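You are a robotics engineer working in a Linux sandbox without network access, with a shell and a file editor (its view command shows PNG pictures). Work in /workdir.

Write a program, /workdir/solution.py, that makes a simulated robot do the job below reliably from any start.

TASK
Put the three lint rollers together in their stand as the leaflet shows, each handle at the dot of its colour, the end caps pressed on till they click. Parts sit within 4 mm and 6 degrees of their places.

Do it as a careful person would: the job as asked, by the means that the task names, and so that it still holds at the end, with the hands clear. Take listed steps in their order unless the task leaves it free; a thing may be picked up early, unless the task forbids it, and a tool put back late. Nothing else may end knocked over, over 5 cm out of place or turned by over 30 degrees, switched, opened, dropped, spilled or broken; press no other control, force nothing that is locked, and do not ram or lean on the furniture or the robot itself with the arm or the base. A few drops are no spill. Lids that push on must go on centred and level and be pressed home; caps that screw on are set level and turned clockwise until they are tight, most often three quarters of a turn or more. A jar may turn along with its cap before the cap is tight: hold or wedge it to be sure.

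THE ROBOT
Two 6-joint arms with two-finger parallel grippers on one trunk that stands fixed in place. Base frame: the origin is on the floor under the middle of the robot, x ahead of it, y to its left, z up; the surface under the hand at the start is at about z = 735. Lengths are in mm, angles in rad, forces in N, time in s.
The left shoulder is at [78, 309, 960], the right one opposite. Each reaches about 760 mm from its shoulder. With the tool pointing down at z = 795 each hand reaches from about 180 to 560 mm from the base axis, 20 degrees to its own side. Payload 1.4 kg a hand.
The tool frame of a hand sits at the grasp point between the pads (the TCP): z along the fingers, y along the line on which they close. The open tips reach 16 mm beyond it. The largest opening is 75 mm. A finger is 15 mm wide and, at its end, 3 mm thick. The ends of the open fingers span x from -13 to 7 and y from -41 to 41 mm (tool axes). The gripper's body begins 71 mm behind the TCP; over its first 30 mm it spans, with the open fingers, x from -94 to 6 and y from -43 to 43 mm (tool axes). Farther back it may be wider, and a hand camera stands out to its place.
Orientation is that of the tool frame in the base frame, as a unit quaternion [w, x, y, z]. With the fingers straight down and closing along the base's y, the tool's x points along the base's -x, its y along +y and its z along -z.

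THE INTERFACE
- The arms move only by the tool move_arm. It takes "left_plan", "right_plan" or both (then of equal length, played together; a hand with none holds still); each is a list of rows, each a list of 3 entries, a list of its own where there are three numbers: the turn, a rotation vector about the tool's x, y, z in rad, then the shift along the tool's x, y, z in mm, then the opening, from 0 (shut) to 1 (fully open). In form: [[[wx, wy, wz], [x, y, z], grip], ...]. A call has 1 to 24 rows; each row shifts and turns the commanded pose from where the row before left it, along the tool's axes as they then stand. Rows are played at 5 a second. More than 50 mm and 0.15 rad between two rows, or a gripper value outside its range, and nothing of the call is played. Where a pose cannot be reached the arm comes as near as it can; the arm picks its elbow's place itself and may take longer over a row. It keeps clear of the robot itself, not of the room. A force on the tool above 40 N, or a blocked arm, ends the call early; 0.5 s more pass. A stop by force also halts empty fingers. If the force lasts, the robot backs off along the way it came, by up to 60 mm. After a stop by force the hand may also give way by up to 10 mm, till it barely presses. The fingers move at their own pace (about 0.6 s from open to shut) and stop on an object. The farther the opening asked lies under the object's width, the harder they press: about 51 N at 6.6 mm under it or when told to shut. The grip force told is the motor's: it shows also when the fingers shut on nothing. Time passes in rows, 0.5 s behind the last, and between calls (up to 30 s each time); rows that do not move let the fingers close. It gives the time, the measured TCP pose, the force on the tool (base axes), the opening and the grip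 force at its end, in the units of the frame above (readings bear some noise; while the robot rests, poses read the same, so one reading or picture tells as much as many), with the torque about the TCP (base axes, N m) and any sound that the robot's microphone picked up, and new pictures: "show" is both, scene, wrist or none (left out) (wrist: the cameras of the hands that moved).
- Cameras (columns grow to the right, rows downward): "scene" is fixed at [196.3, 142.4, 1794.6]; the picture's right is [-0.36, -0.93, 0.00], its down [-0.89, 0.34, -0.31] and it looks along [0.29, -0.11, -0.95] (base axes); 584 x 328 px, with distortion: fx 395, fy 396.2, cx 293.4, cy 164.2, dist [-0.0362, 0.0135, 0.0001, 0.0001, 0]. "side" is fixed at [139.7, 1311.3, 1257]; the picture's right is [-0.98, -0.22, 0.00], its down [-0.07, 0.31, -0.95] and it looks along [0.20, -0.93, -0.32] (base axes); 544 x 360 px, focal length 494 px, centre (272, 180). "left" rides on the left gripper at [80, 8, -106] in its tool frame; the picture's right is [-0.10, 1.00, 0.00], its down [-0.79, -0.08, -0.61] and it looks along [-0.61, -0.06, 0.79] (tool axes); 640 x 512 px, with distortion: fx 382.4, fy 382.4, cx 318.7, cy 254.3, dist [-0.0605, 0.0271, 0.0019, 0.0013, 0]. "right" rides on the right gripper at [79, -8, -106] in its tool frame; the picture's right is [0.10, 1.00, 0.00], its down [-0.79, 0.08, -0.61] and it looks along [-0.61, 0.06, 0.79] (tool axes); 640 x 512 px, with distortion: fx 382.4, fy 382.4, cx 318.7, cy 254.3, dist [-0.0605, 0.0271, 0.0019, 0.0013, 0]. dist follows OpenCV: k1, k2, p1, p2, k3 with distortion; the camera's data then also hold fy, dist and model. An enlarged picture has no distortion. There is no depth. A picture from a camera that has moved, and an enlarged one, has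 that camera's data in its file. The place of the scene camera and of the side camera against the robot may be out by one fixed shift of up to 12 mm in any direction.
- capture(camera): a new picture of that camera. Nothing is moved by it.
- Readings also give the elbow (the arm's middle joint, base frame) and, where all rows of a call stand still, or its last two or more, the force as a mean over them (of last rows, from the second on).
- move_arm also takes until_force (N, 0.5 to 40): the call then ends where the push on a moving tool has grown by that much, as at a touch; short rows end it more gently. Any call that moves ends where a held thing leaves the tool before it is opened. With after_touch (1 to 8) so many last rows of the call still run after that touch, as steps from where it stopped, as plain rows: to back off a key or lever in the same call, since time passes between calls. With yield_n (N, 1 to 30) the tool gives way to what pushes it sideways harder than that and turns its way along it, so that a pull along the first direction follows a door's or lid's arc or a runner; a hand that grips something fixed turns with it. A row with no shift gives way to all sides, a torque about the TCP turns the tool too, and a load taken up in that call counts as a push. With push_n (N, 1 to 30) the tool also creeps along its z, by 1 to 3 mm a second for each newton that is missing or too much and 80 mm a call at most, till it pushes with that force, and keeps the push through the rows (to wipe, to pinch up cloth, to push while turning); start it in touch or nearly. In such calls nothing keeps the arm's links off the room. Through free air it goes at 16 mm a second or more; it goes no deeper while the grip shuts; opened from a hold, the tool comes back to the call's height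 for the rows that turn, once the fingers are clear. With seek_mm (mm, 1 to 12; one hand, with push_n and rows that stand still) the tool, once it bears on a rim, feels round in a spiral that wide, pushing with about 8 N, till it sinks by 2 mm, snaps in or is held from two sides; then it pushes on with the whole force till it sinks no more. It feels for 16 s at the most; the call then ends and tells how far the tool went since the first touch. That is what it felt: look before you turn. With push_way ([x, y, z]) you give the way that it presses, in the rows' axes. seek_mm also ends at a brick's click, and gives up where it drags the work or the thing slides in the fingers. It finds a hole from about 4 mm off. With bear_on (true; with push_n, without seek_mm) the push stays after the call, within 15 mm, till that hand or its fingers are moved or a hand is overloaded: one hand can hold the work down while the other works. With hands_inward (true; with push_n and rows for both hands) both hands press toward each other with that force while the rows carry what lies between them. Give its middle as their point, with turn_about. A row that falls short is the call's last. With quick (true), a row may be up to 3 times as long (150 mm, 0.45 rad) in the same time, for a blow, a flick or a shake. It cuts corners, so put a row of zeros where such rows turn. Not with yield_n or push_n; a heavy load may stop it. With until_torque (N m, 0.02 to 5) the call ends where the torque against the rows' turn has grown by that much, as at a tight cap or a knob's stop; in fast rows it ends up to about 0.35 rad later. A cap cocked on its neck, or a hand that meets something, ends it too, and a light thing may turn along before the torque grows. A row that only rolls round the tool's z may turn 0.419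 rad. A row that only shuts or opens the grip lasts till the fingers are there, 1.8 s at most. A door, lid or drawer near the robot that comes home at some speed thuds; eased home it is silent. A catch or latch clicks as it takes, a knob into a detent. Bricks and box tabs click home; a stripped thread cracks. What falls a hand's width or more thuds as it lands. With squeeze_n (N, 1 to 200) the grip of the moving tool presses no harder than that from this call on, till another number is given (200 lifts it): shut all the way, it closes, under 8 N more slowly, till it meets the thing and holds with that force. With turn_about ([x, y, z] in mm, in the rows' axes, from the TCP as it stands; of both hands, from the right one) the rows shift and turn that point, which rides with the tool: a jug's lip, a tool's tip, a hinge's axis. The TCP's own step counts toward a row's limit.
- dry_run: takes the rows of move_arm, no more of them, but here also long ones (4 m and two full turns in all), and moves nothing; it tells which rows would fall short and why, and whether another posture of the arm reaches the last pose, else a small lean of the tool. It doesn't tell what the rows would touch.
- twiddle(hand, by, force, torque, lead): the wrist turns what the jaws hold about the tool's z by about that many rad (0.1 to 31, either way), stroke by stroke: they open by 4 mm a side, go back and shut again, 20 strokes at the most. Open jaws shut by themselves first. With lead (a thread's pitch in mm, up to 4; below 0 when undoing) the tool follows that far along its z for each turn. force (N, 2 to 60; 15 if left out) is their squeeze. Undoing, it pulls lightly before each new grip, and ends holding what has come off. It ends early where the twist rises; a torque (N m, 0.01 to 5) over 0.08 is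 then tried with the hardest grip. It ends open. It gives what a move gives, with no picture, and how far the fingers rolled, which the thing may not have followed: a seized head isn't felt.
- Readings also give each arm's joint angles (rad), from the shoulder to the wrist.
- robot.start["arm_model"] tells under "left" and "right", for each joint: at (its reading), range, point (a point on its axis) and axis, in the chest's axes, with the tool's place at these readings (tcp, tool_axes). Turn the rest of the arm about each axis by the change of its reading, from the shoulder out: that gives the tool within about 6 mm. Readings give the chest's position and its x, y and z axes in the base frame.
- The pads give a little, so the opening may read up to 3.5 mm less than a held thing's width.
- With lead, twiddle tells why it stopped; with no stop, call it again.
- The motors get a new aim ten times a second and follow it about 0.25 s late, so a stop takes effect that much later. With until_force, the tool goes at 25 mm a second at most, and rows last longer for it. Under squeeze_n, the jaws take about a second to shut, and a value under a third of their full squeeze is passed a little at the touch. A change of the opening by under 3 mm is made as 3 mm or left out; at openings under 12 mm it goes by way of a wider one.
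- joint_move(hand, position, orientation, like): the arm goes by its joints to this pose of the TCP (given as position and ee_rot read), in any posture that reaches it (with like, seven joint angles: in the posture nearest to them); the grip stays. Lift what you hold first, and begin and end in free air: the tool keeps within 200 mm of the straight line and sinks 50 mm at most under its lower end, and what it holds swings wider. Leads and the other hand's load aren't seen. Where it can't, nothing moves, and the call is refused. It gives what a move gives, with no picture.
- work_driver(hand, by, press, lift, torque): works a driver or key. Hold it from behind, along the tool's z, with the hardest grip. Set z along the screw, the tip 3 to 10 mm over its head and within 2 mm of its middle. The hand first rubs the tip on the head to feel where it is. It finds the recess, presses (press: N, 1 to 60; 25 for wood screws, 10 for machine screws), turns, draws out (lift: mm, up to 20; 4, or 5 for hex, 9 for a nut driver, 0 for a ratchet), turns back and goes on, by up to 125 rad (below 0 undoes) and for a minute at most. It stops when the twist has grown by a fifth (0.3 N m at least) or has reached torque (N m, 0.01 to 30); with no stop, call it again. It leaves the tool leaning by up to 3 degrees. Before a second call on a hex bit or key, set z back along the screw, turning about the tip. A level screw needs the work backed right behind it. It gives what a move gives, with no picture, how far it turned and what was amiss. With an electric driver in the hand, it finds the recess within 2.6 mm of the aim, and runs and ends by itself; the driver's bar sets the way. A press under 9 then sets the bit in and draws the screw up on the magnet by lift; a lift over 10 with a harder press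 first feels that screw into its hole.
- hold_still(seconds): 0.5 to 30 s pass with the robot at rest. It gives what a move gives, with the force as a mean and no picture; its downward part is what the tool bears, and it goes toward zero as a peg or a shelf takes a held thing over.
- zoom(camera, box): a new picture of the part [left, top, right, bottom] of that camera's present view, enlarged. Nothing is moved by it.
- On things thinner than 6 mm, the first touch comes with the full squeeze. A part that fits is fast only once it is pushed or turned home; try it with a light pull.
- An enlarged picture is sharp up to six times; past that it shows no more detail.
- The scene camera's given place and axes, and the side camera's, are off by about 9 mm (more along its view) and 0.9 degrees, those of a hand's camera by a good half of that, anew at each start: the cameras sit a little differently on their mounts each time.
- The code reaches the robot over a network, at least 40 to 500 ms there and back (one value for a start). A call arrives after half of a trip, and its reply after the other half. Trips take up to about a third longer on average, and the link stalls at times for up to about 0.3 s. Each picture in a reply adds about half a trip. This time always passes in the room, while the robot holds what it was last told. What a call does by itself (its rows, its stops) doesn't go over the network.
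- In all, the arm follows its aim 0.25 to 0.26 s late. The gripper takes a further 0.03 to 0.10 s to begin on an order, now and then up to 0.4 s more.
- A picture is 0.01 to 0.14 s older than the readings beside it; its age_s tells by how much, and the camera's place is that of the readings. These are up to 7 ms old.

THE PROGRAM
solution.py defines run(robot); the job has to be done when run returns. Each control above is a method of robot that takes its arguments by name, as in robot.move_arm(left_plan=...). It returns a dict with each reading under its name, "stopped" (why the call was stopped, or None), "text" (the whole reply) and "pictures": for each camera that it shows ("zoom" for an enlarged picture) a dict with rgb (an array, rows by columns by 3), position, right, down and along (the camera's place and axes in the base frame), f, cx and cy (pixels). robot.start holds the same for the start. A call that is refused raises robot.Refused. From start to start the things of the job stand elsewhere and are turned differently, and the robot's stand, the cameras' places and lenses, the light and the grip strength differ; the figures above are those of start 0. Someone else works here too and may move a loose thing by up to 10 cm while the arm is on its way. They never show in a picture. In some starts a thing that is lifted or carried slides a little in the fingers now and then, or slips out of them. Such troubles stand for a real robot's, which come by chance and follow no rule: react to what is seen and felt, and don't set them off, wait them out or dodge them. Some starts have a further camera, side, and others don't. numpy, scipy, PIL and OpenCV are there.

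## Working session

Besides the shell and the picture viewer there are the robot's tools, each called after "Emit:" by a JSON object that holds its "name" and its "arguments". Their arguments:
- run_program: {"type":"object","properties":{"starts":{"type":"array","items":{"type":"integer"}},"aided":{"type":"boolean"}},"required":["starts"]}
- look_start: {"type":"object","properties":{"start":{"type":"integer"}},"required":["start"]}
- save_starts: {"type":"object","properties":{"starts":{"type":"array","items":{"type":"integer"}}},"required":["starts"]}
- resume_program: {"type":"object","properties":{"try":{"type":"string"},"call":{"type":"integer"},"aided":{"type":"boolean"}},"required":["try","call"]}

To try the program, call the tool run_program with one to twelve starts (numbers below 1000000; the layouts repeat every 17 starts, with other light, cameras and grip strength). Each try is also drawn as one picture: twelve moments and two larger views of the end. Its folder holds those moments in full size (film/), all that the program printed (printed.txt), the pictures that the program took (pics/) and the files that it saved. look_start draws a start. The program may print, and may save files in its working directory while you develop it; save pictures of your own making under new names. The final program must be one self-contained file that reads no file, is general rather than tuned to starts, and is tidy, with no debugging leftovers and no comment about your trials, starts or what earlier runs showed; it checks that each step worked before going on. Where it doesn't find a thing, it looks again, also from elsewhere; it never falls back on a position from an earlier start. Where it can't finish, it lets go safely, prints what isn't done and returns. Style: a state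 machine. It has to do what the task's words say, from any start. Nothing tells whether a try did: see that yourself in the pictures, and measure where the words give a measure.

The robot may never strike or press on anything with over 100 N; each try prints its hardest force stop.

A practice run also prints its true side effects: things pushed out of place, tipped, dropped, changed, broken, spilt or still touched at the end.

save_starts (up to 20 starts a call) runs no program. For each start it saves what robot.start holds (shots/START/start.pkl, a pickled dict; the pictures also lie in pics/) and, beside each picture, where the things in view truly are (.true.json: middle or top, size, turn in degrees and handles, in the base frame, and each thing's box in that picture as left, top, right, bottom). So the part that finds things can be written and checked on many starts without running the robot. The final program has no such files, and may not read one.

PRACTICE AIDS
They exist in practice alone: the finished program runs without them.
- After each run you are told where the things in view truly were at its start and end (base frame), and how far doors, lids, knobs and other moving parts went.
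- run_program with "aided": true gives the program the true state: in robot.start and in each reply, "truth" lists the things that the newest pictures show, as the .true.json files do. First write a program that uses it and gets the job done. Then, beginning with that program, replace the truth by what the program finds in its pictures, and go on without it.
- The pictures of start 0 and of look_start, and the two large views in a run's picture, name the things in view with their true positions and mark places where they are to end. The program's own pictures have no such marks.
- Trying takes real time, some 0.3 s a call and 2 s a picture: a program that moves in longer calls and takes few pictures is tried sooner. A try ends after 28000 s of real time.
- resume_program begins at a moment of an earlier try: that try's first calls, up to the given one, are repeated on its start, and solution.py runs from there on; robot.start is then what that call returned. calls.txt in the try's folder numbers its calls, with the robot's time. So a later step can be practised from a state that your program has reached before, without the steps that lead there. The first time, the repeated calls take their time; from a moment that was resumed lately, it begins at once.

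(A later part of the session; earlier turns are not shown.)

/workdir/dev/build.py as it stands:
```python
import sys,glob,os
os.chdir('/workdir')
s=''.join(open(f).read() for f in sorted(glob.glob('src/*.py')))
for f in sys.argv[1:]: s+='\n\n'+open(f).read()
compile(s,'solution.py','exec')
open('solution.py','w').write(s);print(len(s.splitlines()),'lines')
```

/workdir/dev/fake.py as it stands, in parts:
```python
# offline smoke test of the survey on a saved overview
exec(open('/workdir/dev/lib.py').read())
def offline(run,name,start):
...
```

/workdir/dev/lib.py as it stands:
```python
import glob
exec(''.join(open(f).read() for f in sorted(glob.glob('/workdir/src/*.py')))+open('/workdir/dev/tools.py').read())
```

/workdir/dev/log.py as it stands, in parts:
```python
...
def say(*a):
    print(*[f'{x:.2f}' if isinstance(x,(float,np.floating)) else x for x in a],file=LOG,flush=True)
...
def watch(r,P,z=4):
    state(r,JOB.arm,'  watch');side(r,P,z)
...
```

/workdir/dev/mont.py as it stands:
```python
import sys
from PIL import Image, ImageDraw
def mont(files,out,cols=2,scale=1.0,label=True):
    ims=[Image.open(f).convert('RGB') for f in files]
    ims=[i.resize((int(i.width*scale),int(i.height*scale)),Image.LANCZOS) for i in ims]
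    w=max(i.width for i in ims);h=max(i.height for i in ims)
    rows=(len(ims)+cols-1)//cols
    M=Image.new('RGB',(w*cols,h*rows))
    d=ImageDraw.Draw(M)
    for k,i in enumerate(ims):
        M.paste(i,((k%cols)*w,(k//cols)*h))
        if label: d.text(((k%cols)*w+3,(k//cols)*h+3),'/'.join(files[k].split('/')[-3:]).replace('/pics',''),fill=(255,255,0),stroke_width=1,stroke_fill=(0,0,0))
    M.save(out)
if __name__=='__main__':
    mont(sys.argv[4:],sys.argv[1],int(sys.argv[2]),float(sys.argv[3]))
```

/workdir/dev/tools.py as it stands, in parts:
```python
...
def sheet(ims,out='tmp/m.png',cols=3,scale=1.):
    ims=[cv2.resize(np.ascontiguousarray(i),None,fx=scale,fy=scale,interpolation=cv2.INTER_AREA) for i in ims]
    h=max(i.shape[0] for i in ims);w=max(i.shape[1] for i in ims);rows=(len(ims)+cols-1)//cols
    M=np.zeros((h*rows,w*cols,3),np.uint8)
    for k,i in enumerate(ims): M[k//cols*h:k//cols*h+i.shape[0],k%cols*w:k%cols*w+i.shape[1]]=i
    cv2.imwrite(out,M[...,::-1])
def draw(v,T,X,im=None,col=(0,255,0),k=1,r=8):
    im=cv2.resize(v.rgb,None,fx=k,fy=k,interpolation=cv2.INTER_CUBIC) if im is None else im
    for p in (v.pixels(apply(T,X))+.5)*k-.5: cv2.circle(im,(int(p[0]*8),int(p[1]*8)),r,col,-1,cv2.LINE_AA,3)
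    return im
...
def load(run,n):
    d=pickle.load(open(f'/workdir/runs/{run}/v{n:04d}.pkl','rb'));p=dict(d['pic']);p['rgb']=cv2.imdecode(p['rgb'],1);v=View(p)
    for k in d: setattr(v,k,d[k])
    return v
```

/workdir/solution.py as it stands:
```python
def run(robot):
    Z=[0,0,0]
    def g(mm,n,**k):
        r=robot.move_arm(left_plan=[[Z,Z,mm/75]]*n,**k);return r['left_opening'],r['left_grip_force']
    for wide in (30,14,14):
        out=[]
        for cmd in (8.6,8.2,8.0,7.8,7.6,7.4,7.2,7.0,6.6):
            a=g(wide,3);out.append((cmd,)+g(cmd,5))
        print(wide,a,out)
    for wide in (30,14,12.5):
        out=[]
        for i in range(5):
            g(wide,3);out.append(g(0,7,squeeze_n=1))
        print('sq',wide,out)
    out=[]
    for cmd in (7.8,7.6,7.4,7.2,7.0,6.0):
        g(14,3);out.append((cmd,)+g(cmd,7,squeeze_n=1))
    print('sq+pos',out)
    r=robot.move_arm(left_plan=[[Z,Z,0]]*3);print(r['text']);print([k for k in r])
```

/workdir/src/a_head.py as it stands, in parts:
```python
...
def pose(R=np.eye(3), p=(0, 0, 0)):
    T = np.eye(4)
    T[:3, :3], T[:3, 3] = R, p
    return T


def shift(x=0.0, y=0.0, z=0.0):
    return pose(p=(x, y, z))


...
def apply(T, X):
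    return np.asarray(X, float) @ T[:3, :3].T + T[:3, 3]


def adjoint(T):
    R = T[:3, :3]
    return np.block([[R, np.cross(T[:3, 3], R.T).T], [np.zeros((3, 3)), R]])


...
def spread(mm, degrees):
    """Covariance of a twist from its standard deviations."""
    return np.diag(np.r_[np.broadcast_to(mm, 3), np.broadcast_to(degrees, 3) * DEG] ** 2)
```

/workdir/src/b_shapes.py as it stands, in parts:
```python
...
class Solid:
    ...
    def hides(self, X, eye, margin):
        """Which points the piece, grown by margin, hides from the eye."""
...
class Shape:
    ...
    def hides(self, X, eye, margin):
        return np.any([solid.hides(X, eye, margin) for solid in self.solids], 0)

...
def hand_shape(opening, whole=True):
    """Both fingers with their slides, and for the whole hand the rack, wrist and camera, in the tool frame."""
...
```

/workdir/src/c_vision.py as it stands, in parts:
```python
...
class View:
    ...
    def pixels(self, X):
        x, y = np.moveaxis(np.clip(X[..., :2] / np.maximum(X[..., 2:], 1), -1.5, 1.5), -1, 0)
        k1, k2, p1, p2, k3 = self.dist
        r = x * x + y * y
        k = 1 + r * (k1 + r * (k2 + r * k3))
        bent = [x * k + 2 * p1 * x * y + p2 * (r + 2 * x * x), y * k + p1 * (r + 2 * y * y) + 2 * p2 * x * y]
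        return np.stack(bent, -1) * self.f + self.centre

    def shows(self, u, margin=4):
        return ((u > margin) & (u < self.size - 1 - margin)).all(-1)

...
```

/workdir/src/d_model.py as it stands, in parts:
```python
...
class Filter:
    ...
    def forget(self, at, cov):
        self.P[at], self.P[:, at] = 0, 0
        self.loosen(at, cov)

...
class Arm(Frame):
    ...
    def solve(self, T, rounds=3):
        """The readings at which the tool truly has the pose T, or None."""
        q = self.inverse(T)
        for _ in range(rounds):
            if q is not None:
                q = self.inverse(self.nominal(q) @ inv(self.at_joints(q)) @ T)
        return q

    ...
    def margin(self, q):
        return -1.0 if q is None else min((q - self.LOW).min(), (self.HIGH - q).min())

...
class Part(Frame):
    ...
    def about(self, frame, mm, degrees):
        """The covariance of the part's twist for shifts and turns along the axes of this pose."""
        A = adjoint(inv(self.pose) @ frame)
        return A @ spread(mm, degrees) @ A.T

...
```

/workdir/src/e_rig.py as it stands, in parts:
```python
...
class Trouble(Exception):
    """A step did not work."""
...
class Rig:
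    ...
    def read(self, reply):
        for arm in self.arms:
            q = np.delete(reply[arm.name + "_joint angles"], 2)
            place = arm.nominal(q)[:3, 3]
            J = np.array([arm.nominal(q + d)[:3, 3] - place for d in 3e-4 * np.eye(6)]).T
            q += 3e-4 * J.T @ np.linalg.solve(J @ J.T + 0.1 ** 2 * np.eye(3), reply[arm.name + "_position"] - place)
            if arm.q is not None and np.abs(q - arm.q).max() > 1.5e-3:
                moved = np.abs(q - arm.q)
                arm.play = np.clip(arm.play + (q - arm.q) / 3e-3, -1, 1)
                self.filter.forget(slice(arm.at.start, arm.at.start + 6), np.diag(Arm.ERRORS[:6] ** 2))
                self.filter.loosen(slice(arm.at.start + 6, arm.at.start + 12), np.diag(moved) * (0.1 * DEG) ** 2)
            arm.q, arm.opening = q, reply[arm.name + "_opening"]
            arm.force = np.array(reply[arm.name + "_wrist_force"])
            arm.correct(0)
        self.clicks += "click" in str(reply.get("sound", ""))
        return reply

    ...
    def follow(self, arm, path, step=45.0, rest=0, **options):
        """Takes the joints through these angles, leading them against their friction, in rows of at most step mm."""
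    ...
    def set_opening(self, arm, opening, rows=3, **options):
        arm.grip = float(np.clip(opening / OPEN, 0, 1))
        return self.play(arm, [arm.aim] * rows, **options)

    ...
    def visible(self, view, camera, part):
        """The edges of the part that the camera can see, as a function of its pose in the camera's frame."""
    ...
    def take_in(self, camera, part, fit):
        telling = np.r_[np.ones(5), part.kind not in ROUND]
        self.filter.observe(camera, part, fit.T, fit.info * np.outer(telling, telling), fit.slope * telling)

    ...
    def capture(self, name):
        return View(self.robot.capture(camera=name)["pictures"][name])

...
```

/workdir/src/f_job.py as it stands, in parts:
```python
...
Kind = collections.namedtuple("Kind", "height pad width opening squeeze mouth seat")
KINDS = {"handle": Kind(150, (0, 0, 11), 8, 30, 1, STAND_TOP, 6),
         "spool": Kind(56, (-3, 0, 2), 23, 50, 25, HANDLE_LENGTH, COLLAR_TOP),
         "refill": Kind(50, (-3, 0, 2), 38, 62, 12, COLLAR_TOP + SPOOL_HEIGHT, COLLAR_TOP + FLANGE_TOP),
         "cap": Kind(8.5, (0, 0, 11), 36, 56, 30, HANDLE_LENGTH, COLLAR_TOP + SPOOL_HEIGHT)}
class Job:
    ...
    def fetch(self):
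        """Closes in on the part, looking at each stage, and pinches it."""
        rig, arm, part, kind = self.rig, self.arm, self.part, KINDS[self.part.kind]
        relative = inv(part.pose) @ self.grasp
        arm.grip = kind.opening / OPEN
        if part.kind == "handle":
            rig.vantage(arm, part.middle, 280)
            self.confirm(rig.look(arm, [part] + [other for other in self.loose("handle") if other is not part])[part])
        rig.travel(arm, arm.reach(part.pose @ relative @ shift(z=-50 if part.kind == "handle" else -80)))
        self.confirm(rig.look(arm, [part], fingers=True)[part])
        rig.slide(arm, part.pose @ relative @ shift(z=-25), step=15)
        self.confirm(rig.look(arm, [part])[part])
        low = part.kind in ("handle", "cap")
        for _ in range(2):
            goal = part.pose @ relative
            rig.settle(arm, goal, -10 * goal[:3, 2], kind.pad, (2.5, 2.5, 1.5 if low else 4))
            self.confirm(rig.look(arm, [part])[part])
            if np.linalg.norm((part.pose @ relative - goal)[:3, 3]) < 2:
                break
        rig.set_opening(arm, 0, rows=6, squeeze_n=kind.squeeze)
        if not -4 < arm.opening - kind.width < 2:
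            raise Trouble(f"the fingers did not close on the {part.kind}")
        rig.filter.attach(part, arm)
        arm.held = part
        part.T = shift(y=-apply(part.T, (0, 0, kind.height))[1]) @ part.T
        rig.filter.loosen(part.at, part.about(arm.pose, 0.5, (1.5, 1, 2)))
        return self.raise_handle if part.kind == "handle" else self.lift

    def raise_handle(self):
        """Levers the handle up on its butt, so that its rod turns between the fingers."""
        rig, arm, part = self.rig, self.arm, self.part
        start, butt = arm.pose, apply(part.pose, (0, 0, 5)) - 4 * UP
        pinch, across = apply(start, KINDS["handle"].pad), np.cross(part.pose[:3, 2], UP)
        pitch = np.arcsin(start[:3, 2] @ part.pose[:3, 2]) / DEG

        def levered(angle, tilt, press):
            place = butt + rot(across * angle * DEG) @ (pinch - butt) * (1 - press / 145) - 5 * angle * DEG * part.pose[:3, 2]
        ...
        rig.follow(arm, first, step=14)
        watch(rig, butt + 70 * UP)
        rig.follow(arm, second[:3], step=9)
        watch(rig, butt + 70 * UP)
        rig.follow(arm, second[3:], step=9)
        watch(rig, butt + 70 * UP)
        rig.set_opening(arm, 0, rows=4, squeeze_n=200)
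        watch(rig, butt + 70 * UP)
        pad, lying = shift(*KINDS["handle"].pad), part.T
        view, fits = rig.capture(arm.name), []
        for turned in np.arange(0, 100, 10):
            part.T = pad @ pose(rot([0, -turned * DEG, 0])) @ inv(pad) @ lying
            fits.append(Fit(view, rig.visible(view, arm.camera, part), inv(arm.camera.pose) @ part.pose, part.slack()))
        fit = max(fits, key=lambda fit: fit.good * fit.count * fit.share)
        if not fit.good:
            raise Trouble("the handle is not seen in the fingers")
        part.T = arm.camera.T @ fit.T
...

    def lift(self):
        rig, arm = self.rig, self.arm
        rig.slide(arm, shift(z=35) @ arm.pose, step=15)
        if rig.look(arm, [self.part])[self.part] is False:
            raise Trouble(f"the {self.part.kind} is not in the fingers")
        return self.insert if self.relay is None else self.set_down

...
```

Emit:
{"name": "resume_program", "arguments": {"try": "010_start0", "call": 37, "aided": true}}

```text
start 0: the program ran to its end; ended at 209 s after 97 calls; force stops 0; side effects: roller handle2 is still touched; picture: runs/011_start0/film.png
truly, at the start (base frame, mm): roller stand middle [540.0, 132.0, 758.0], turned 100.0 degrees; red roller handle middle [515.0, 408.0, 744.0], turned -90.0 degrees; roller spool middle [437.0, 156.0, 774.0], turned 160.0 degrees; sticky refill middle [397.0, -49.0, 772.0], turned -113.0 degrees; yellow roller handle middle [511.0, 469.0, 744.0], turned -86.0 degrees; roller spool middle [403.0, 247.0, 774.0], turned 26.0 degrees; sticky refill middle [356.0, -175.0, 772.0], turned -139.0 degrees; blue roller handle middle [489.0, 329.0, 744.0], turned -80.0 degrees; roller spool middle [485.0, -71.0,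 774.0], turned 125.0 degrees; sticky refill middle [651.0, -181.0, 772.0], turned 52.0 degrees; roller end cap middle [428.0, 74.0, 741.0], turned -88.0 degrees; roller end cap middle [356.0, 47.0, 741.0], turned 1.0 degrees; roller end cap middle [562.0, -148.0, 741.0], turned 170.0 degrees; pot lid middle [425.0, -250.0, 740.0], turned -90.0 degrees; bottle cap middle [425.0, -320.0, 747.0], turned -90.0 degrees; pot lid middle [500.0, -250.0, 740.0], turned -90.0 degrees
truly, at the end (base frame, mm): roller stand middle [540.0, 132.0, 758.0], turned 100.0 degrees; red roller handle middle [515.0, 408.0, 744.0], turned -90.0 degrees; roller spool middle [437.0, 156.0, 774.0], turned 160.0 degrees; sticky refill middle [397.0, -49.0, 772.0], turned -113.0 degrees; yellow roller handle middle [511.0, 469.0, 744.0], turned -86.0 degrees; roller spool middle [403.0, 247.0, 774.0], turned 26.0 degrees; sticky refill middle [356.0, -175.0, 772.0], turned -139.0 degrees; blue roller handle middle [489.0, 331.0, 744.0], turned -81.0 degrees; roller spool middle [485.0, -71.0, 774.0], turned 125.0 degrees; sticky refill middle [651.0, -181.0, 772.0], turned 52.0 degrees; roller end cap middle [428.0, 74.0, 741.0], turned -88.0 degrees; roller end cap middle [356.0, 47.0, 741.0], turned 1.0 degrees; roller end cap middle [562.0, -148.0, 741.0], turned 170.0 degrees; lint roller leaflet middle [723.0, 168.0, 868.0], turned -92.0 degrees; toothbrush handle middle [410.0, -610.0, 770.0], turned -90.0 degrees; lip balm middle [405.0, -680.0, 766.0], turned -90.0 degrees
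30 (29.7, 0.1) [(8.6, 8.5, 0.0), (8.2, 9.0, 0.0), (8.0, 8.1, 0.1), (7.8, 8.3, 0.1), (7.6, 8.5, 0.1), (7.4, 7.6, 4.3), (7.2, 7.6, 2.8), (7.0, 7.6, 3.7), (6.6, 6.7, 36.9)]
14 (13.6, 0.0) [(8.6, 9.4, 0.1), (8.2, 8.7, 0.1), (8.0, 7.8, 1.3), (7.8, 7.8, 1.1), (7.6, 7.8, 1.4), (7.4, 7.8, 1.3), (7.2, 7.6, 3.8), (7.0, 7.8, 0.0), (6.6, 6.9, 36.8)]
14 (13.8, 0.0) [(8.6, 9.4, 0.1), (8.2, 8.7, 0.1), (8.0, 7.8, 0.8), (7.8, 7.8, 1.2), (7.6, 7.8, 1.3), (7.4, 7.8, 0.5), (7.2, 6.7, 36.7), (7.0, 7.6, 1.9), (6.6, 11.7, 0.2)]
sq 30 [(7.4, 4.9), (7.6, 3.6), (7.6, 3.0), (7.4, 4.7), (6.9, 25.9)]
sq 14 [(7.4, 5.0), (7.4, 5.2), (7.4, 4.9), (7.6, 3.4), (6.9, 23.3)]
sq 12.5 [(6.9, 18.4), (6.7, 34.4), (6.9, 21.0), (6.7, 34.2), (6.9, 20.5)]
sq+pos [(7.8, 8.1, 0.0), (7.6, 7.8, 1.8), (7.4, 7.6, 3.3), (7.2, 6.7, 35.9), (7.0, 7.4, 7.1), (6.0, 7.4, 5.0)]
time: 208.6
left_position: [555.3, 339.0, 750.3]
left_ee_rot: [0.109, -0.073, 0.991, 0.026]
left_wrist_force: [-0.3, 0.1, -0.2]
left_mean force: [0.09, 0.05, 0.16]
left_wrist_torque: [0.0, 0.01, 0.03]
left_opening: 7.4
left_grip_force: 5.0
left_joint angles: [-0.068, 1.075, 0.0, 1.105, 0.744, 1.623, 0.073]
left_elbow: [312.2, 316.9, 1084.9]
right_position: [181.6, -561.4, 1002.1]
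right_ee_rot: [0.103, 0.534, 0.836, -0.07]
right_wrist_force: [-1.0, 0.3, -0.5]
right_mean force: [-0.08, 0.49, 0.05]
right_wrist_torque: [-0.02, 0.01, -0.01]
right_opening: 75.0
right_grip_force: 0.0
right_joint angles: [-1.131, 0.0, 0.0, 1.724, 1.168, 1.578, 0.005]
right_elbow: [68.9, -318.1, 1223.8]
left joints allow a turn about the tool's z of: [2.094, -1.92]
chest position: [0.1, 0.0, 960.3]
chest axes: [[1.0, 0.0, 0.0], [0.0, 1.0, 0.0], [0.0, 0.0, 1.0]]
['stopped', 'text', 'time', 'left_position', 'left_ee_rot', 'left_wrist_force', 'left_mean force', 'left_wrist_torque', 'left_opening', 'left_grip_force', 'left_joint angles', 'left_elbow', 'right_position', 'right_ee_rot', 'right_wrist_force', 'right_mean force', 'right_wrist_torque', 'right_opening', 'right_grip_force', 'right_joint angles', 'right_elbow', "left joints allow a turn about the tool's z of", 'chest position', 'chest axes', 'truth', 'pictures']
```

```bash
cd /workdir; python3 - <<'EOF'
import re
p='src/e_rig.py';s=open(p).read()
s=s.replace('''            arm.force = np.array(reply[arm.name + "_wrist_force"])
''','''            arm.force, arm.squeeze = np.array(reply[arm.name + "_wrist_force"]), reply[arm.name + "_grip_force"]
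''')
open(p,'w').write(s)
p='src/f_job.py';s=open(p).read()
s=s.replace('''        rig.set_opening(arm, 0, rows=6, squeeze_n=kind.squeeze)
''','''        if part.kind == "handle":
            self.pinch_lightly()
        else:
            rig.set_opening(arm, 0, rows=6, squeeze_n=kind.squeeze)
''')
a=s.index('    def raise_handle(self):');b=s.index('        pad, lying = shift(')
s=s[:a]+'''    def pinch_lightly(self):
        """Takes the rod so lightly that it can turn between the fingers."""
        rig, arm, gap = self.rig, self.arm, 7.7
        for _ in range(12):
            rig.set_opening(arm, 14, squeeze_n=200)
            rig.set_opening(arm, gap, rows=5)
            say('   pinch',gap,arm.opening,arm.squeeze)
            if 0.8 <= arm.squeeze <= 1.8:
                return
            gap += 0.15 if arm.squeeze > 1.8 else -0.15
        raise Trouble("no light hold on the rod")

    def raise_handle(self):
        """Raises the rod with the butt on the table, so that the handle's weight turns it between the fingers."""
        rig, arm, part = self.rig, self.arm, self.part
        start, butt = arm.pose, apply(part.pose, (0, 0, 5)) - 4 * UP
        pinch, across = apply(start, KINDS["handle"].pad), np.cross(part.pose[:3, 2], UP)
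        pitch = np.arcsin(start[:3, 2] @ part.pose[:3, 2]) / DEG

        def raised(angle):
            place = butt + rot(across * angle * DEG) @ (pinch - butt) - 5 * angle * DEG * part.pose[:3, 2]
            for tilt in np.arange(-angle / 70 * (pitch - 0), 40, 2):
                q = arm.solve(pose(rot(across * tilt * DEG) @ start[:3, :3], place) @ inv(shift(*KINDS["handle"].pad)))
                if arm.margin(q) > 0.05:
                    return q
            raise Trouble("a handle cannot be raised")

        for angles in ((5, 10, 20), (30, 40), (50, 60), (70,)):
            rig.follow(arm, [raised(angle) for angle in angles], step=10)
            watch(rig, butt + 70 * UP)
        rig.capture(arm.name)
        rig.set_opening(arm, 0, rows=5, squeeze_n=200)
        watch(rig, butt + 70 * UP)
'''+s[b:]
open(p,'w').write(s)
EOF
python3 dev/build.py dev/log.py
```

```text
1443 lines
```

Emit:
{"name": "run_program", "arguments": {"starts": [0], "aided": true}}

```text
start 0: the program ran to its end; ended at 68 s after 57 calls; force stops 0; side effects: roller handle2 is still touched; picture: runs/012_start0/film.png
truly, at the start (base frame, mm): roller stand middle [540.0, 132.0, 758.0], turned 100.0 degrees; red roller handle middle [515.0, 408.0, 744.0], turned -90.0 degrees; roller spool middle [437.0, 156.0, 774.0], turned 160.0 degrees; sticky refill middle [397.0, -49.0, 772.0], turned -113.0 degrees; yellow roller handle middle [511.0, 469.0, 744.0], turned -86.0 degrees; roller spool middle [403.0, 247.0, 774.0], turned 26.0 degrees; sticky refill middle [356.0, -175.0, 772.0], turned -139.0 degrees; blue roller handle middle [489.0, 329.0, 744.0], turned -80.0 degrees; roller spool middle [485.0, -71.0, 774.0], turned 125.0 degrees;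 sticky refill middle [651.0, -181.0, 772.0], turned 52.0 degrees; roller end cap middle [428.0, 74.0, 741.0], turned -88.0 degrees; roller end cap middle [356.0, 47.0, 741.0], turned 1.0 degrees; roller end cap middle [562.0, -148.0, 741.0], turned 170.0 degrees; pot lid middle [425.0, -250.0, 740.0], turned -90.0 degrees; bottle cap middle [425.0, -320.0, 747.0], turned -90.0 degrees; pot lid middle [500.0, -250.0, 740.0], turned -90.0 degrees
truly, at the end (base frame, mm): roller stand middle [540.0, 132.0, 758.0], turned 100.0 degrees; red roller handle middle [515.0, 408.0, 744.0], turned -90.0 degrees; roller spool middle [437.0, 156.0, 774.0], turned 160.0 degrees; sticky refill middle [397.0, -49.0, 772.0], turned -113.0 degrees; yellow roller handle middle [511.0, 469.0, 744.0], turned -86.0 degrees; roller spool middle [403.0, 247.0, 774.0], turned 26.0 degrees; sticky refill middle [356.0, -175.0, 772.0], turned -139.0 degrees; blue roller handle middle [419.0, 319.0, 811.0], turned -69.0 degrees; roller spool middle [485.0, -71.0, 774.0], turned 125.0 degrees; sticky refill middle [651.0, -181.0, 772.0], turned 52.0 degrees; roller end cap middle [428.0, 74.0, 741.0], turned -88.0 degrees; roller end cap middle [356.0, 47.0, 741.0], turned 1.0 degrees; roller end cap middle [562.0, -148.0, 741.0], turned 170.0 degrees; lint roller leaflet middle [723.0, 168.0, 868.0], turned -92.0 degrees; toothbrush handle middle [410.0, -610.0, 770.0], turned -90.0 degrees; lip balm middle [405.0, -680.0, 766.0], turned -90.0 degrees
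Trouble: the handle is not seen in the fingers
```

```bash
cd /workdir/runs/012_start0; sed -n '/FETCH/,$p' dev.txt | cut -c1-220; python3 ../../dev/mont.py ../../tmp/m.png 3 0.8 s00*.jpg $(ls v*.jpg | tail -2)
```

```text
#26 t32.1 FETCH handle1 l [432. 146. 955.] p20 o 75.00 g 0.00 F [-1.7  0.4 -0.9] 
     v28 handle1 True [160 0.98 u0.97 s0] [-0.6 -0.7 -1.9  0.2 -0.1  0. ]
     v28 handle0 True [154 0.89 u0.82 s3] [ 0.   0.7 -0.5 -0.1  0.2  0. ]
     v28 handle2 True [164 0.93 u0.80 s0] [ 0.   0.1 -0.1 -0.  -0.  -0. ]
     v30 fingers True [72 0.97 u0.94 s4] [-0.2  0.   0.1  0.1  0.1  0. ]
     v30 handle1 True [70 1.00 u1.00 s6] [ 2.6  0.  -1.7 -0.   0.2 -0.2]
     v32 handle1 True [81 0.99 u0.87 s1] [-0.  -0.7  0.7  0.2 -0.   0. ]
   settle True 4 [1.4 0.3 1.2]
     v37 handle1 True [70 0.96 u0.84 s2] [ 0.1  0.   0.2 -0.1 -0.2 -0. ]
   pinch 7.70 8.50 0.00
   pinch 7.55 7.60 2.80
   pinch 7.70 7.60 2.30
   pinch 7.85 7.60 1.50
#45 t57.2 RAISE_HANDLE handle1 l [560. 362. 756.] p15 o 7.60 g 1.50 F [-0.4  0.6  1. ] | in hand [ 2.3  0.  11.8] a105 tilt 90.2
#46 t59.4   watch l [547. 360. 799.] p10 o 7.80 g 2.60 F [-4.8 -0.3 -0.8] | in hand [ 2.3  0.  11.8] a105 tilt 95.1
#48 t61.9   watch l [521. 356. 844.] p6 o 7.60 g 1.60 F [ 3.6  1.2 -0.6] | in hand [ 2.3  0.  11.8] a105 tilt 99.2
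#50 t64.5   watch l [481. 345. 877.] p2 o 7.60 g 2.20 F [ 4.8  0.5 -1.1] | in hand [ 2.3  0.  11.8] a105 tilt 103.8
#52 t66.0   watch l [457. 342. 888.] p1 o 7.60 g 2.10 F [0.8 0.4 0.6] | in hand [ 2.3  0.  11.8] a105 tilt 105.9
#55 t68.0   watch l [458. 341. 888.] p0 o 6.90 g 50.80 F [ 1.8 -0.1  0.2] | in hand [ 2.3  0.  11.8] a105 tilt 105.8
!!!! TROUBLE the handle is not seen in the fingers
#57 t68.0 RECOVER handle1 l [458. 341. 888.] p0 o 6.90 g 50.80 F [ 1.8 -0.1  0.2] | in hand [-0.8  0.  13.3] a15 tilt 15.8
END real 63.12
```

View /workdir/tmp/m.png

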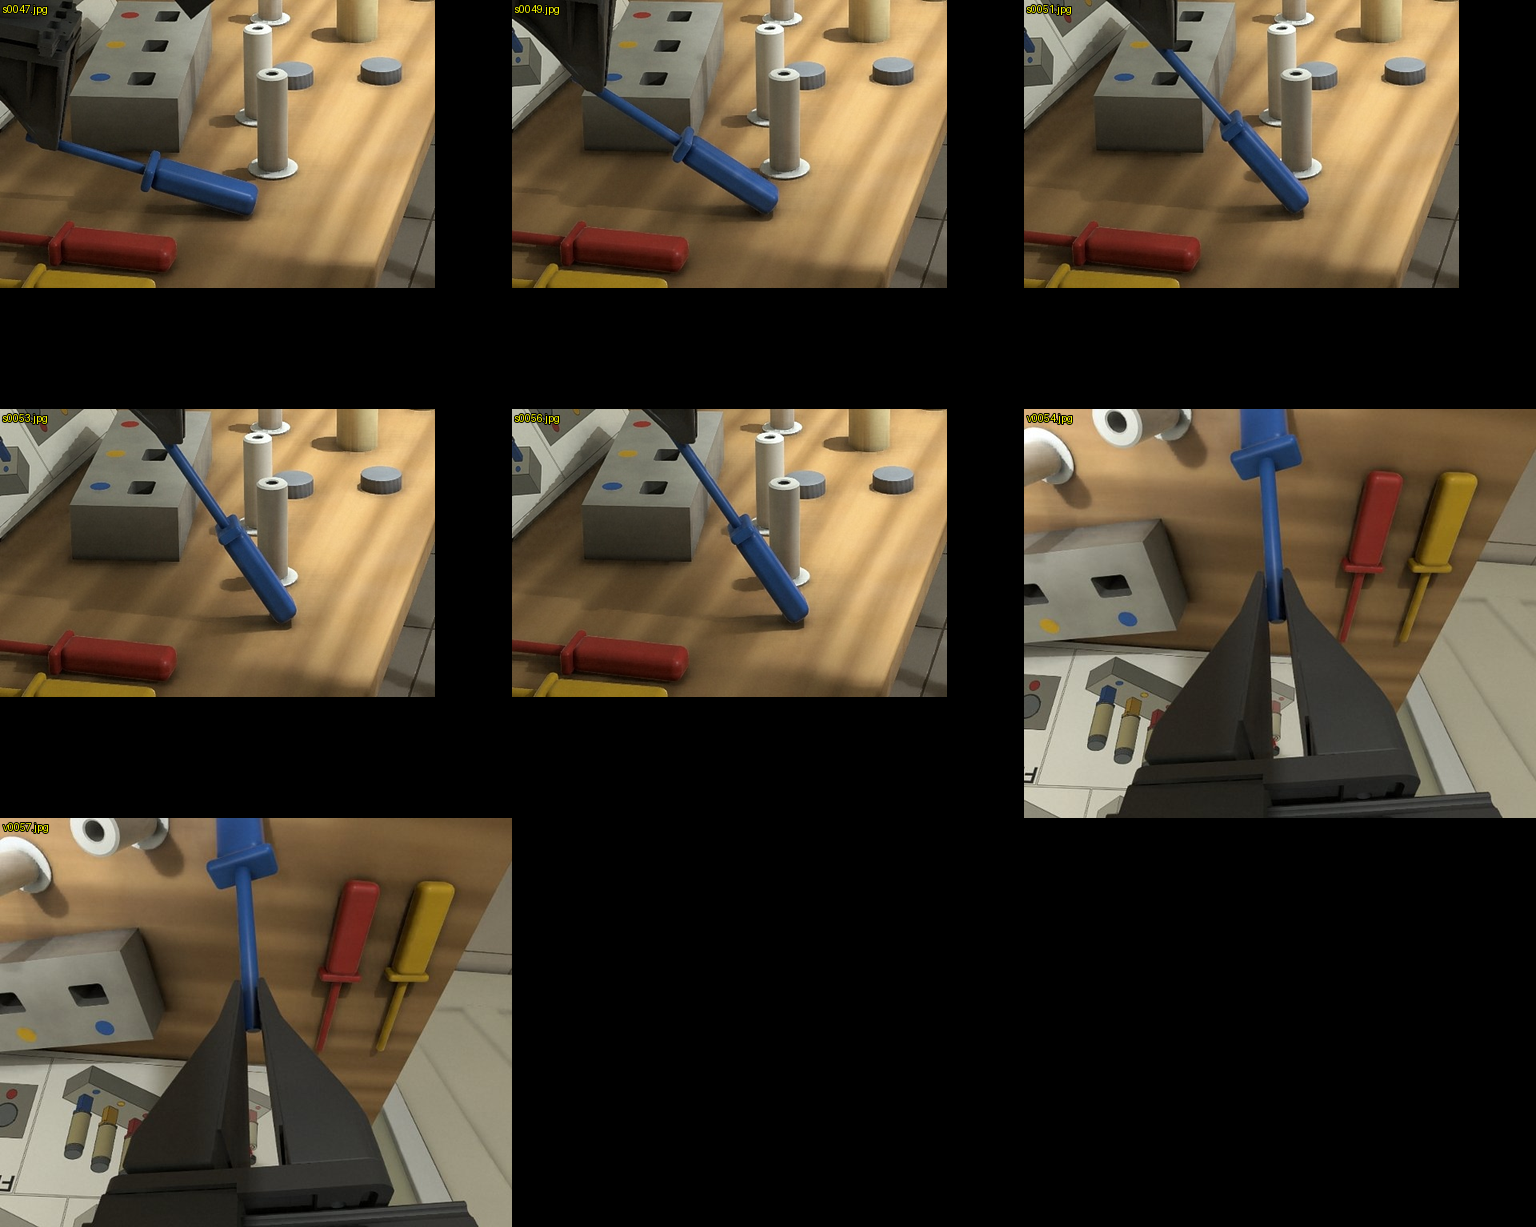

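```bash
cd /workdir; cat > tmp/t2.py <<'EOF'
exec(open('dev/lib.py').read())
v=load('012_start0',57);C=v.mount;sh=SHAPES['handle']
def edges(T):
    eye=inv(T)[:3,3];X,D=sh.edges(eye);seen=v.shows(v.pixels(apply(T,X)))&(apply(T,X)[:,2]>30)
    seen[seen]=~hand_shape(7,False).hides(apply(C@T,X[seen]),apply(C@T,eye),1.2);return X[seen],D[seen]
res=[]
for a in range(15,100,10):
    a_=a*DEG;z=-np.array([np.sin(a_),0,np.cos(a_)]);x=np.array([0,1.,0]);R=np.column_stack([x,np.cross(z,x),z])
    T=pose(R,(-6,0,11))@shift(z=-157)
    A=adjoint(inv(T)@shift(-6,0,11));cov=A@spread((4,.7,4),(2,5,2))@A.T+spread((0,0,5),(0,0,10))
    t0=time.time();f=Fit(v,edges,inv(C)@T,cov);H=C@f.T
    print(a,f.good,f.count,round(f.share,2),round(f.support,2),round(f.surprise),'end',apply(H,(0,0,170)),'a',np.degrees(np.arctan2(-H[0,2],-H[2,2])).round(1),'roll',np.degrees(np.arcsin(H[1,1])).round(1),'yz',H[1,2].round(3),round(time.time()-t0,2));res.append(f)
f=max(res,key=lambda f:f.count*f.share);sheet([draw(v,f.T,edges(f.T)[0],k=2)[:620,350:900]],cols=1)
EOF
python3 tmp/t2.py
```

```text
15 False 52 0.44 0.22 10 end [-7.99  4.57  6.33] a 28.5 roll -9.7 yz 0.047 0.19
25 True 103 1.0 1.0 6 end [-9.85  0.18  1.63] a 30.5 roll -12.3 yz 0.001 0.1
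35 True 102 1.0 1.0 4 end [-11.83  -0.     3.79] a 31.8 roll -12.5 yz -0.001 0.09
45 True 99 0.97 0.65 26 end [-14.48  -0.26   7.29] a 33.5 roll -12.8 yz -0.003 0.09
55 False 78 0.76 0.25 48 end [-21.42  -0.94  17.96] a 37.9 roll -10.0 yz -0.007 0.09
65 False 75 0.75 0.31 44 end [-17.15  -0.38   9.8 ] a 36.5 roll 0.6 yz -0.004 0.08
75 False 38 0.46 0.05 50 end [-29.    -2.    23.72] a 59.6 roll -10.3 yz -0.039 0.07
85 False 17 0.35 0.0 2 end [-10.74   0.01  12.65] a 85.7 roll 0.0 yz -0.017 0.07
95 False 26 0.48 0.05 30 end [-15.57   2.6   19.09] a 85.9 roll -1.8 yz -0.046 0.08
```

View /workdir/tmp/m.png

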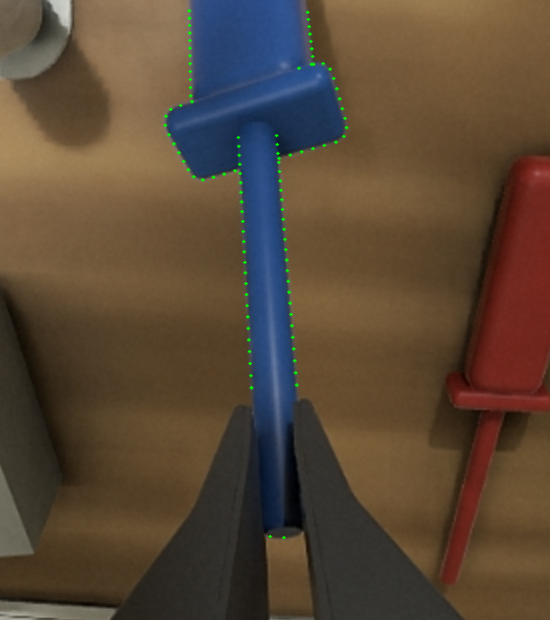

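```bash
cd /workdir; python3 - <<'EOF'
p='src/f_job.py';s=open(p).read()
a=s.index('        for angles in ((5, 10, 20)');b=s.index('    def lift(self):')
s=s[:a]+'''        rig.follow(arm, [raised(angle) for angle in (5, 10, 20, 30, 40, 50, 60, 70)], step=10)
        watch(rig, butt + 70 * UP)
        rig.set_opening(arm, 0, rows=5, squeeze_n=200)
        pivot, lying = shift(-8, 0, 11), part.T
        view, fits = rig.capture(arm.name), []
        for turned in np.arange(0, 110, 10):
            part.T = pivot @ pose(rot([0, -turned * DEG, 0])) @ inv(pivot) @ lying
            doubt = part.about(arm.pose @ pivot, (4, 0.7, 4), (2, 5, 2)) + spread((0, 0, 5), (0, 0, 10))
            fits.append(Fit(view, rig.visible(view, arm.camera, part), inv(arm.camera.pose) @ part.pose, doubt))
        fit = max(fits, key=lambda fit: fit.good * (fit.count * fit.share - 0.3 * fit.surprise))
        if not fit.good:
            raise Trouble("the handle is not seen in the fingers")
        part.T = arm.camera.T @ fit.T
        rig.filter.forget(part.at, fit.cov)
        rig.take_in(arm.camera, part, fit)
        return self.lift

'''+s[b:]
s=s.replace('Kind(150, (0, 0, 11)','Kind(142, (0, 0, 11)')
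open(p,'w').write(s)
EOF
python3 dev/build.py dev/log.py
```

```text
1441 lines
```

Emit:
{"name": "run_program", "arguments": {"starts": [0], "aided": true}}

```text
start 0: the program ran to its end; ended at 155 s after 129 calls; force stops 0; side effects: roller handle0 is still touched; picture: runs/013_start0/film.png
truly, at the start (base frame, mm): roller stand middle [540.0, 132.0, 758.0], turned 100.0 degrees; red roller handle middle [515.0, 408.0, 744.0], turned -90.0 degrees; roller spool middle [437.0, 156.0, 774.0], turned 160.0 degrees; sticky refill middle [397.0, -49.0, 772.0], turned -113.0 degrees; yellow roller handle middle [511.0, 469.0, 744.0], turned -86.0 degrees; roller spool middle [403.0, 247.0, 774.0], turned 26.0 degrees; sticky refill middle [356.0, -175.0, 772.0], turned -139.0 degrees; blue roller handle middle [489.0, 329.0, 744.0], turned -80.0 degrees; roller spool middle [485.0, -71.0, 774.0], turned 125.0 degrees; sticky refill middle [651.0, -181.0, 772.0], turned 52.0 degrees; roller end cap middle [428.0, 74.0, 741.0], turned -88.0 degrees; roller end cap middle [356.0, 47.0, 741.0], turned 1.0 degrees; roller end cap middle [562.0, -148.0, 741.0], turned 170.0 degrees; pot lid middle [425.0, -250.0, 740.0], turned -90.0 degrees; bottle cap middle [425.0, -320.0, 747.0], turned -90.0 degrees; pot lid middle [500.0, -250.0, 740.0], turned -90.0 degrees
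truly, at the end (base frame, mm): roller stand middle [540.0, 132.0, 758.0], turned 100.0 degrees; red roller handle middle [445.0, 406.0, 809.0], turned -79.0 degrees; roller spool middle [437.0, 156.0, 774.0], turned 160.0 degrees; sticky refill middle [397.0, -49.0, 772.0], turned -113.0 degrees; yellow roller handle middle [511.0, 469.0, 744.0], turned -86.0 degrees; roller spool middle [403.0, 247.0, 774.0], turned 26.0 degrees; sticky refill middle [356.0, -175.0, 772.0], turned -139.0 degrees; blue roller handle middle [520.0, 202.0, 828.0], turned -80.0 degrees; roller spool middle [485.0, -71.0, 774.0], turned 125.0 degrees; sticky refill middle [651.0, -181.0, 772.0], turned 52.0 degrees; roller end cap middle [428.0, 74.0, 741.0], turned -88.0 degrees; roller end cap middle [356.0, 47.0, 741.0], turned 1.0 degrees; roller end cap middle [562.0, -148.0, 741.0], turned 170.0 degrees; toothbrush handle middle [410.0, -610.0, 770.0], turned -90.0 degrees; lint roller leaflet middle [723.0, 168.0, 868.0], turned -92.0 degrees; lip balm middle [405.0, -680.0, 766.0], turned -90.0 degrees
Trouble: a pose is out of the left arm's reach
```

```bash
cd /workdir/runs/013_start0; sed -n '/FETCH/,$p' dev.txt | cut -c1-200; ls s0*.jpg
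```

```text
#26 t28.1 FETCH handle1 l [433. 144. 956.] p20 o 75.00 g 0.10 F [-1.   0.5 -1.1] 
     v28 handle1 True [162 0.99 u0.98 s0] [-0.5 -0.5 -0.4  0.2  0.   0. ]
     v28 handle0 True [157 0.90 u0.84 s2] [-0.   0.6 -0.3 -0.1  0.2  0.1]
     v28 handle2 True [162 0.92 u0.79 s0] [ 0.   0.1 -0.1 -0.1 -0.  -0. ]
     v30 fingers True [71 0.96 u0.85 s5] [-0.2  0.   0.1  0.1  0.2  0. ]
     v30 handle1 True [88 0.98 u0.86 s2] [ 1.8  0.2 -0.4  0.1  0.2  0.1]
     v32 handle1 True [92 0.90 u0.46 s3] [-0.6  0.5 -0.2  0.1 -0.1 -0.1]
   settle True 4 [-1.6  0.4  1. ]
     v37 handle1 True [92 0.91 u0.61 s3] [0.8 0.6 0.1 0.1 0.  0. ]
   pinch 7.70 8.50 0.00
   pinch 7.55 7.60 3.00
   pinch 7.70 7.60 2.30
   pinch 7.85 7.60 1.50
#45 t53.5 RAISE_HANDLE handle1 l [554. 357. 755.] p15 o 7.60 g 1.50 F [-2.7 -0.5  0.3] | in hand [ 2.2  0.  11.1] a106 tilt 90.3
#47 t59.7   watch l [457. 338. 879.] p1 o 7.60 g 2.10 F [ 0.  -0.1 -0.2] | in hand [ 2.2  0.  11.1] a106 tilt 105.9
#50 t61.6 LIFT handle1 l [456. 337. 880.] p1 o 6.90 g 51.10 F [ 2.1  1.  -0.6] | in hand [ 1.9  0.2 16.1] a47 tilt 47.9
     v52 handle1 True [78 0.96 u0.82 s0] [ 0. -0.  0. -0.  0. -0.]
#52 t64.4 INSERT handle1 l [458. 336. 910.] p1 o 6.90 g 51.30 F [ 0.   0.2 -1.1] | in hand [ 1.9  0.2 16. ] a47 tilt 48.1
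     v54 handle1 True [74 0.91 u0.67 s3] [ 0.1  0.4 -0.1  0.1 -0.  -0. ]
     v56 stand0 True [34 0.87 u0.75 s4] [ 1.  -3.   0.8 -0.1  0.   0.4]
     v56 handle1 True [76 0.95 u0.84 s1] [-0.   0.  -0.  -0.1  0.   0.1]
   settle False 10 [-1.9 -0.9 -3.2]
     v67 stand0 True [34 0.83 u0.72 s16] [35 0.85 u0.57 s1] [-4.1  0.9 -0.5  0.3  0.   0.1]
     v67 handle1 True [77 0.95 u0.83 s1] [-0.   0.1 -0.  -0.1  0.   0. ]
#67 t83.1   watch l [520. 219. 937.] p47 o 6.90 g 50.70 F [-1.4  0.9  0.5] | in hand [ 2.   0.1 16. ] a47 tilt 0.2 off [-1.8  3.2] h47.3
#69 t85.3   watch l [523. 218. 935.] p49 o 6.90 g 51.80 F [-2.   0.8  4.7] | in hand [ 2.   0.1 16. ] a47 tilt 1.2 off [4.7 2.4] h45.6
     v72 handle1 True [56 0.69 u0.18 s1] [74 0.97 u0.85 s0] [ 1.5  6.   0.2  2.4 -0.6 -0.1]
   settle False 10 [-3.3  1.1 -2.5]
     v83 handle1 True [75 0.97 u0.89 s1] [-0.   0.3  0.1  0.1 -0.  -0.1]
#83 t100.1   watch l [519. 216. 937.] p49 o 6.90 g 51.10 F [ 0.  -0.4  0. ] | in hand [ 2.   0.1 15.8] a50 tilt 0.7 off [-3.6  1.1] h47.6
#85 t102.3   watch l [524. 216. 934.] p51 o 6.90 g 51.20 F [-0.9 -0.2  4.1] | in hand [ 2.   0.1 15.8] a50 tilt 1.5 off [ 7.1 -0.1] h45.6
     v88 handle1 True [55 0.71 u0.22 s1] [73 0.97 u0.82 s1] [ 1.6  7.9  1.4  1.7 -0.3  0.1]
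   settle True 8 [-0.6 -0.2  0.5]
     v97 handle1 True [74 0.97 u0.87 s1] [ 0.1  0.7  0.1  0.4 -0.1 -0.1]
#97 t114.2   watch l [524. 215. 938.] p52 o 6.90 g 50.60 F [ 0.2 -0.3  1. ] | in hand [ 3.2  0.3 12.2] a52 tilt 0.5 off [-1.2 -0.1] h50.5
#99 t116.2   watch l [526. 217. 923.] p52 o 6.90 g 51.50 F [ 0.6 -0.3  0.5] | in hand [ 3.2  0.3 12.2] a52 tilt 0.2 off [2.1 2.3] h35.7
#100 t116.2 SEAT handle1 l [526. 217. 923.] p52 o 6.90 g 51.50 F [ 0.6 -0.3  0.5] | in hand [ 3.2  0.3 12.2] a52 tilt 0.2 off [2.1 2.3] h35.7
   #101 move_arm stopped in row 8 (left hand): the force on the tool changed by as much as was asked; the commanded pose now lies on the row's line, as far along as the tool got | stopped in row 8 (le
#101 t118.8   watch l [526. 216. 900.] p53 o 6.90 g 51.50 F [-1.7 -0.7  0.3] | in hand [ 3.2  0.3 12.2] a52 tilt 0.8 off [3.5 1.6] h12.7
#104 t122.2 CHECK handle1 l [478. 216. 935.] p52 o 23.70 g 0.00 F [ 1.9  0.3 -0.6] 
     v107 stand0 True [181 0.99 u0.97 s2] [ 1.9  1.6  0.4 -0.  -0.  -0.3]
     v107 handle1 True [132 0.96 u0.82 s1] [ 0.1 -0.4  0.5  0.2  0.  -0.5]
#107 t125.7 CHOOSE handle1 l [468. 165. 999.] p21 o 23.70 g 0.10 F [-2.2  1.6 -2. ] 
#107 t125.7 FETCH handle2 l [468. 165. 999.] p21 o 23.70 g 0.10 F [-2.2  1.6 -2. ] 
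     v109 handle2 True [146 0.91 u0.73 s3] [-1.2 -0.2  0.8  0.  -0.3 -0. ]
     v109 handle0 True [141 0.95 u0.81 s0] [-0.  -0.2  0.1  0.1  0.  -0. ]
     v111 fingers True [74 1.00 u1.00 s3] [-0.2 -0.   0.1  0.   0.1  0. ]
     v111 handle2 True [72 0.77 u0.56 s2] [70 0.74 u0.48 s0] [ 0.6  0.6 -0.  -0.  -0.2  0. ]
     v113 handle2 True [70 0.75 u0.57 s6] [74 0.80 u0.60 s1] [-2.1  0.   0.3  0.2 -0.5 -0.1]
   settle True 8 [0.  0.6 0.4]
     v122 handle2 True [78 0.76 u0.30 s4] [65 0.64 u0.48 s1] [-0.2 -0.8 -0.  -0.   0.3  0. ]
   pinch 7.70 7.80 1.70
#124 t146.5 RAISE_HANDLE handle2 l [577. 428. 756.] p20 o 7.80 g 1.70 F [0.4 0.1 0.6] | in hand [ 1.3  0.  11.9] a110 tilt 90.0
#126 t152.9   watch l [481. 425. 878.] p0 o 7.80 g 1.10 F [ 3.   0.5 -0.1] | in hand [ 1.3  0.  11.9] a110 tilt 110.2
#129 t154.6 LIFT handle2 l [480. 425. 878.] p0 o 6.90 g 51.50 F [2.5 0.7 0.1] | in hand [-2.1 -0.  20.7] a34 tilt 33.9
!!!! TROUBLE a pose is out of the left arm's reach
#129 t154.6 RECOVER handle2 l [480. 425. 878.] p0 o 6.90 g 51.50 F [2.5 0.7 0.1] | in hand [-2.1 -0.  20.7] a34 tilt 33.9
END real 157.79
s0048.jpg
s0068.jpg
s0070.jpg
s0084.jpg
s0086.jpg
s0098.jpg
s0100.jpg
s0102.jpg
s0127.jpg
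```

```bash
cd /workdir/runs/013_start0; python3 ../../dev/mont.py ../../tmp/m.png 4 0.72 s0048.jpg v0052.jpg v0056.jpg s0068.jpg s0070.jpg s0098.jpg s0102.jpg v0107.jpg v0113.jpg v0122.jpg s0127.jpg v0129.jpg; grep -h "#101" dev.txt | head -1
```

```text
   #101 move_arm stopped in row 8 (left hand): the force on the tool changed by as much as was asked; the commanded pose now lies on the row's line, as far along as the tool got | stopped in row 8 (left hand): the force on the tool changed by as much as was asked; the commanded pose now lies on the row's line, as far along as the tool got
```

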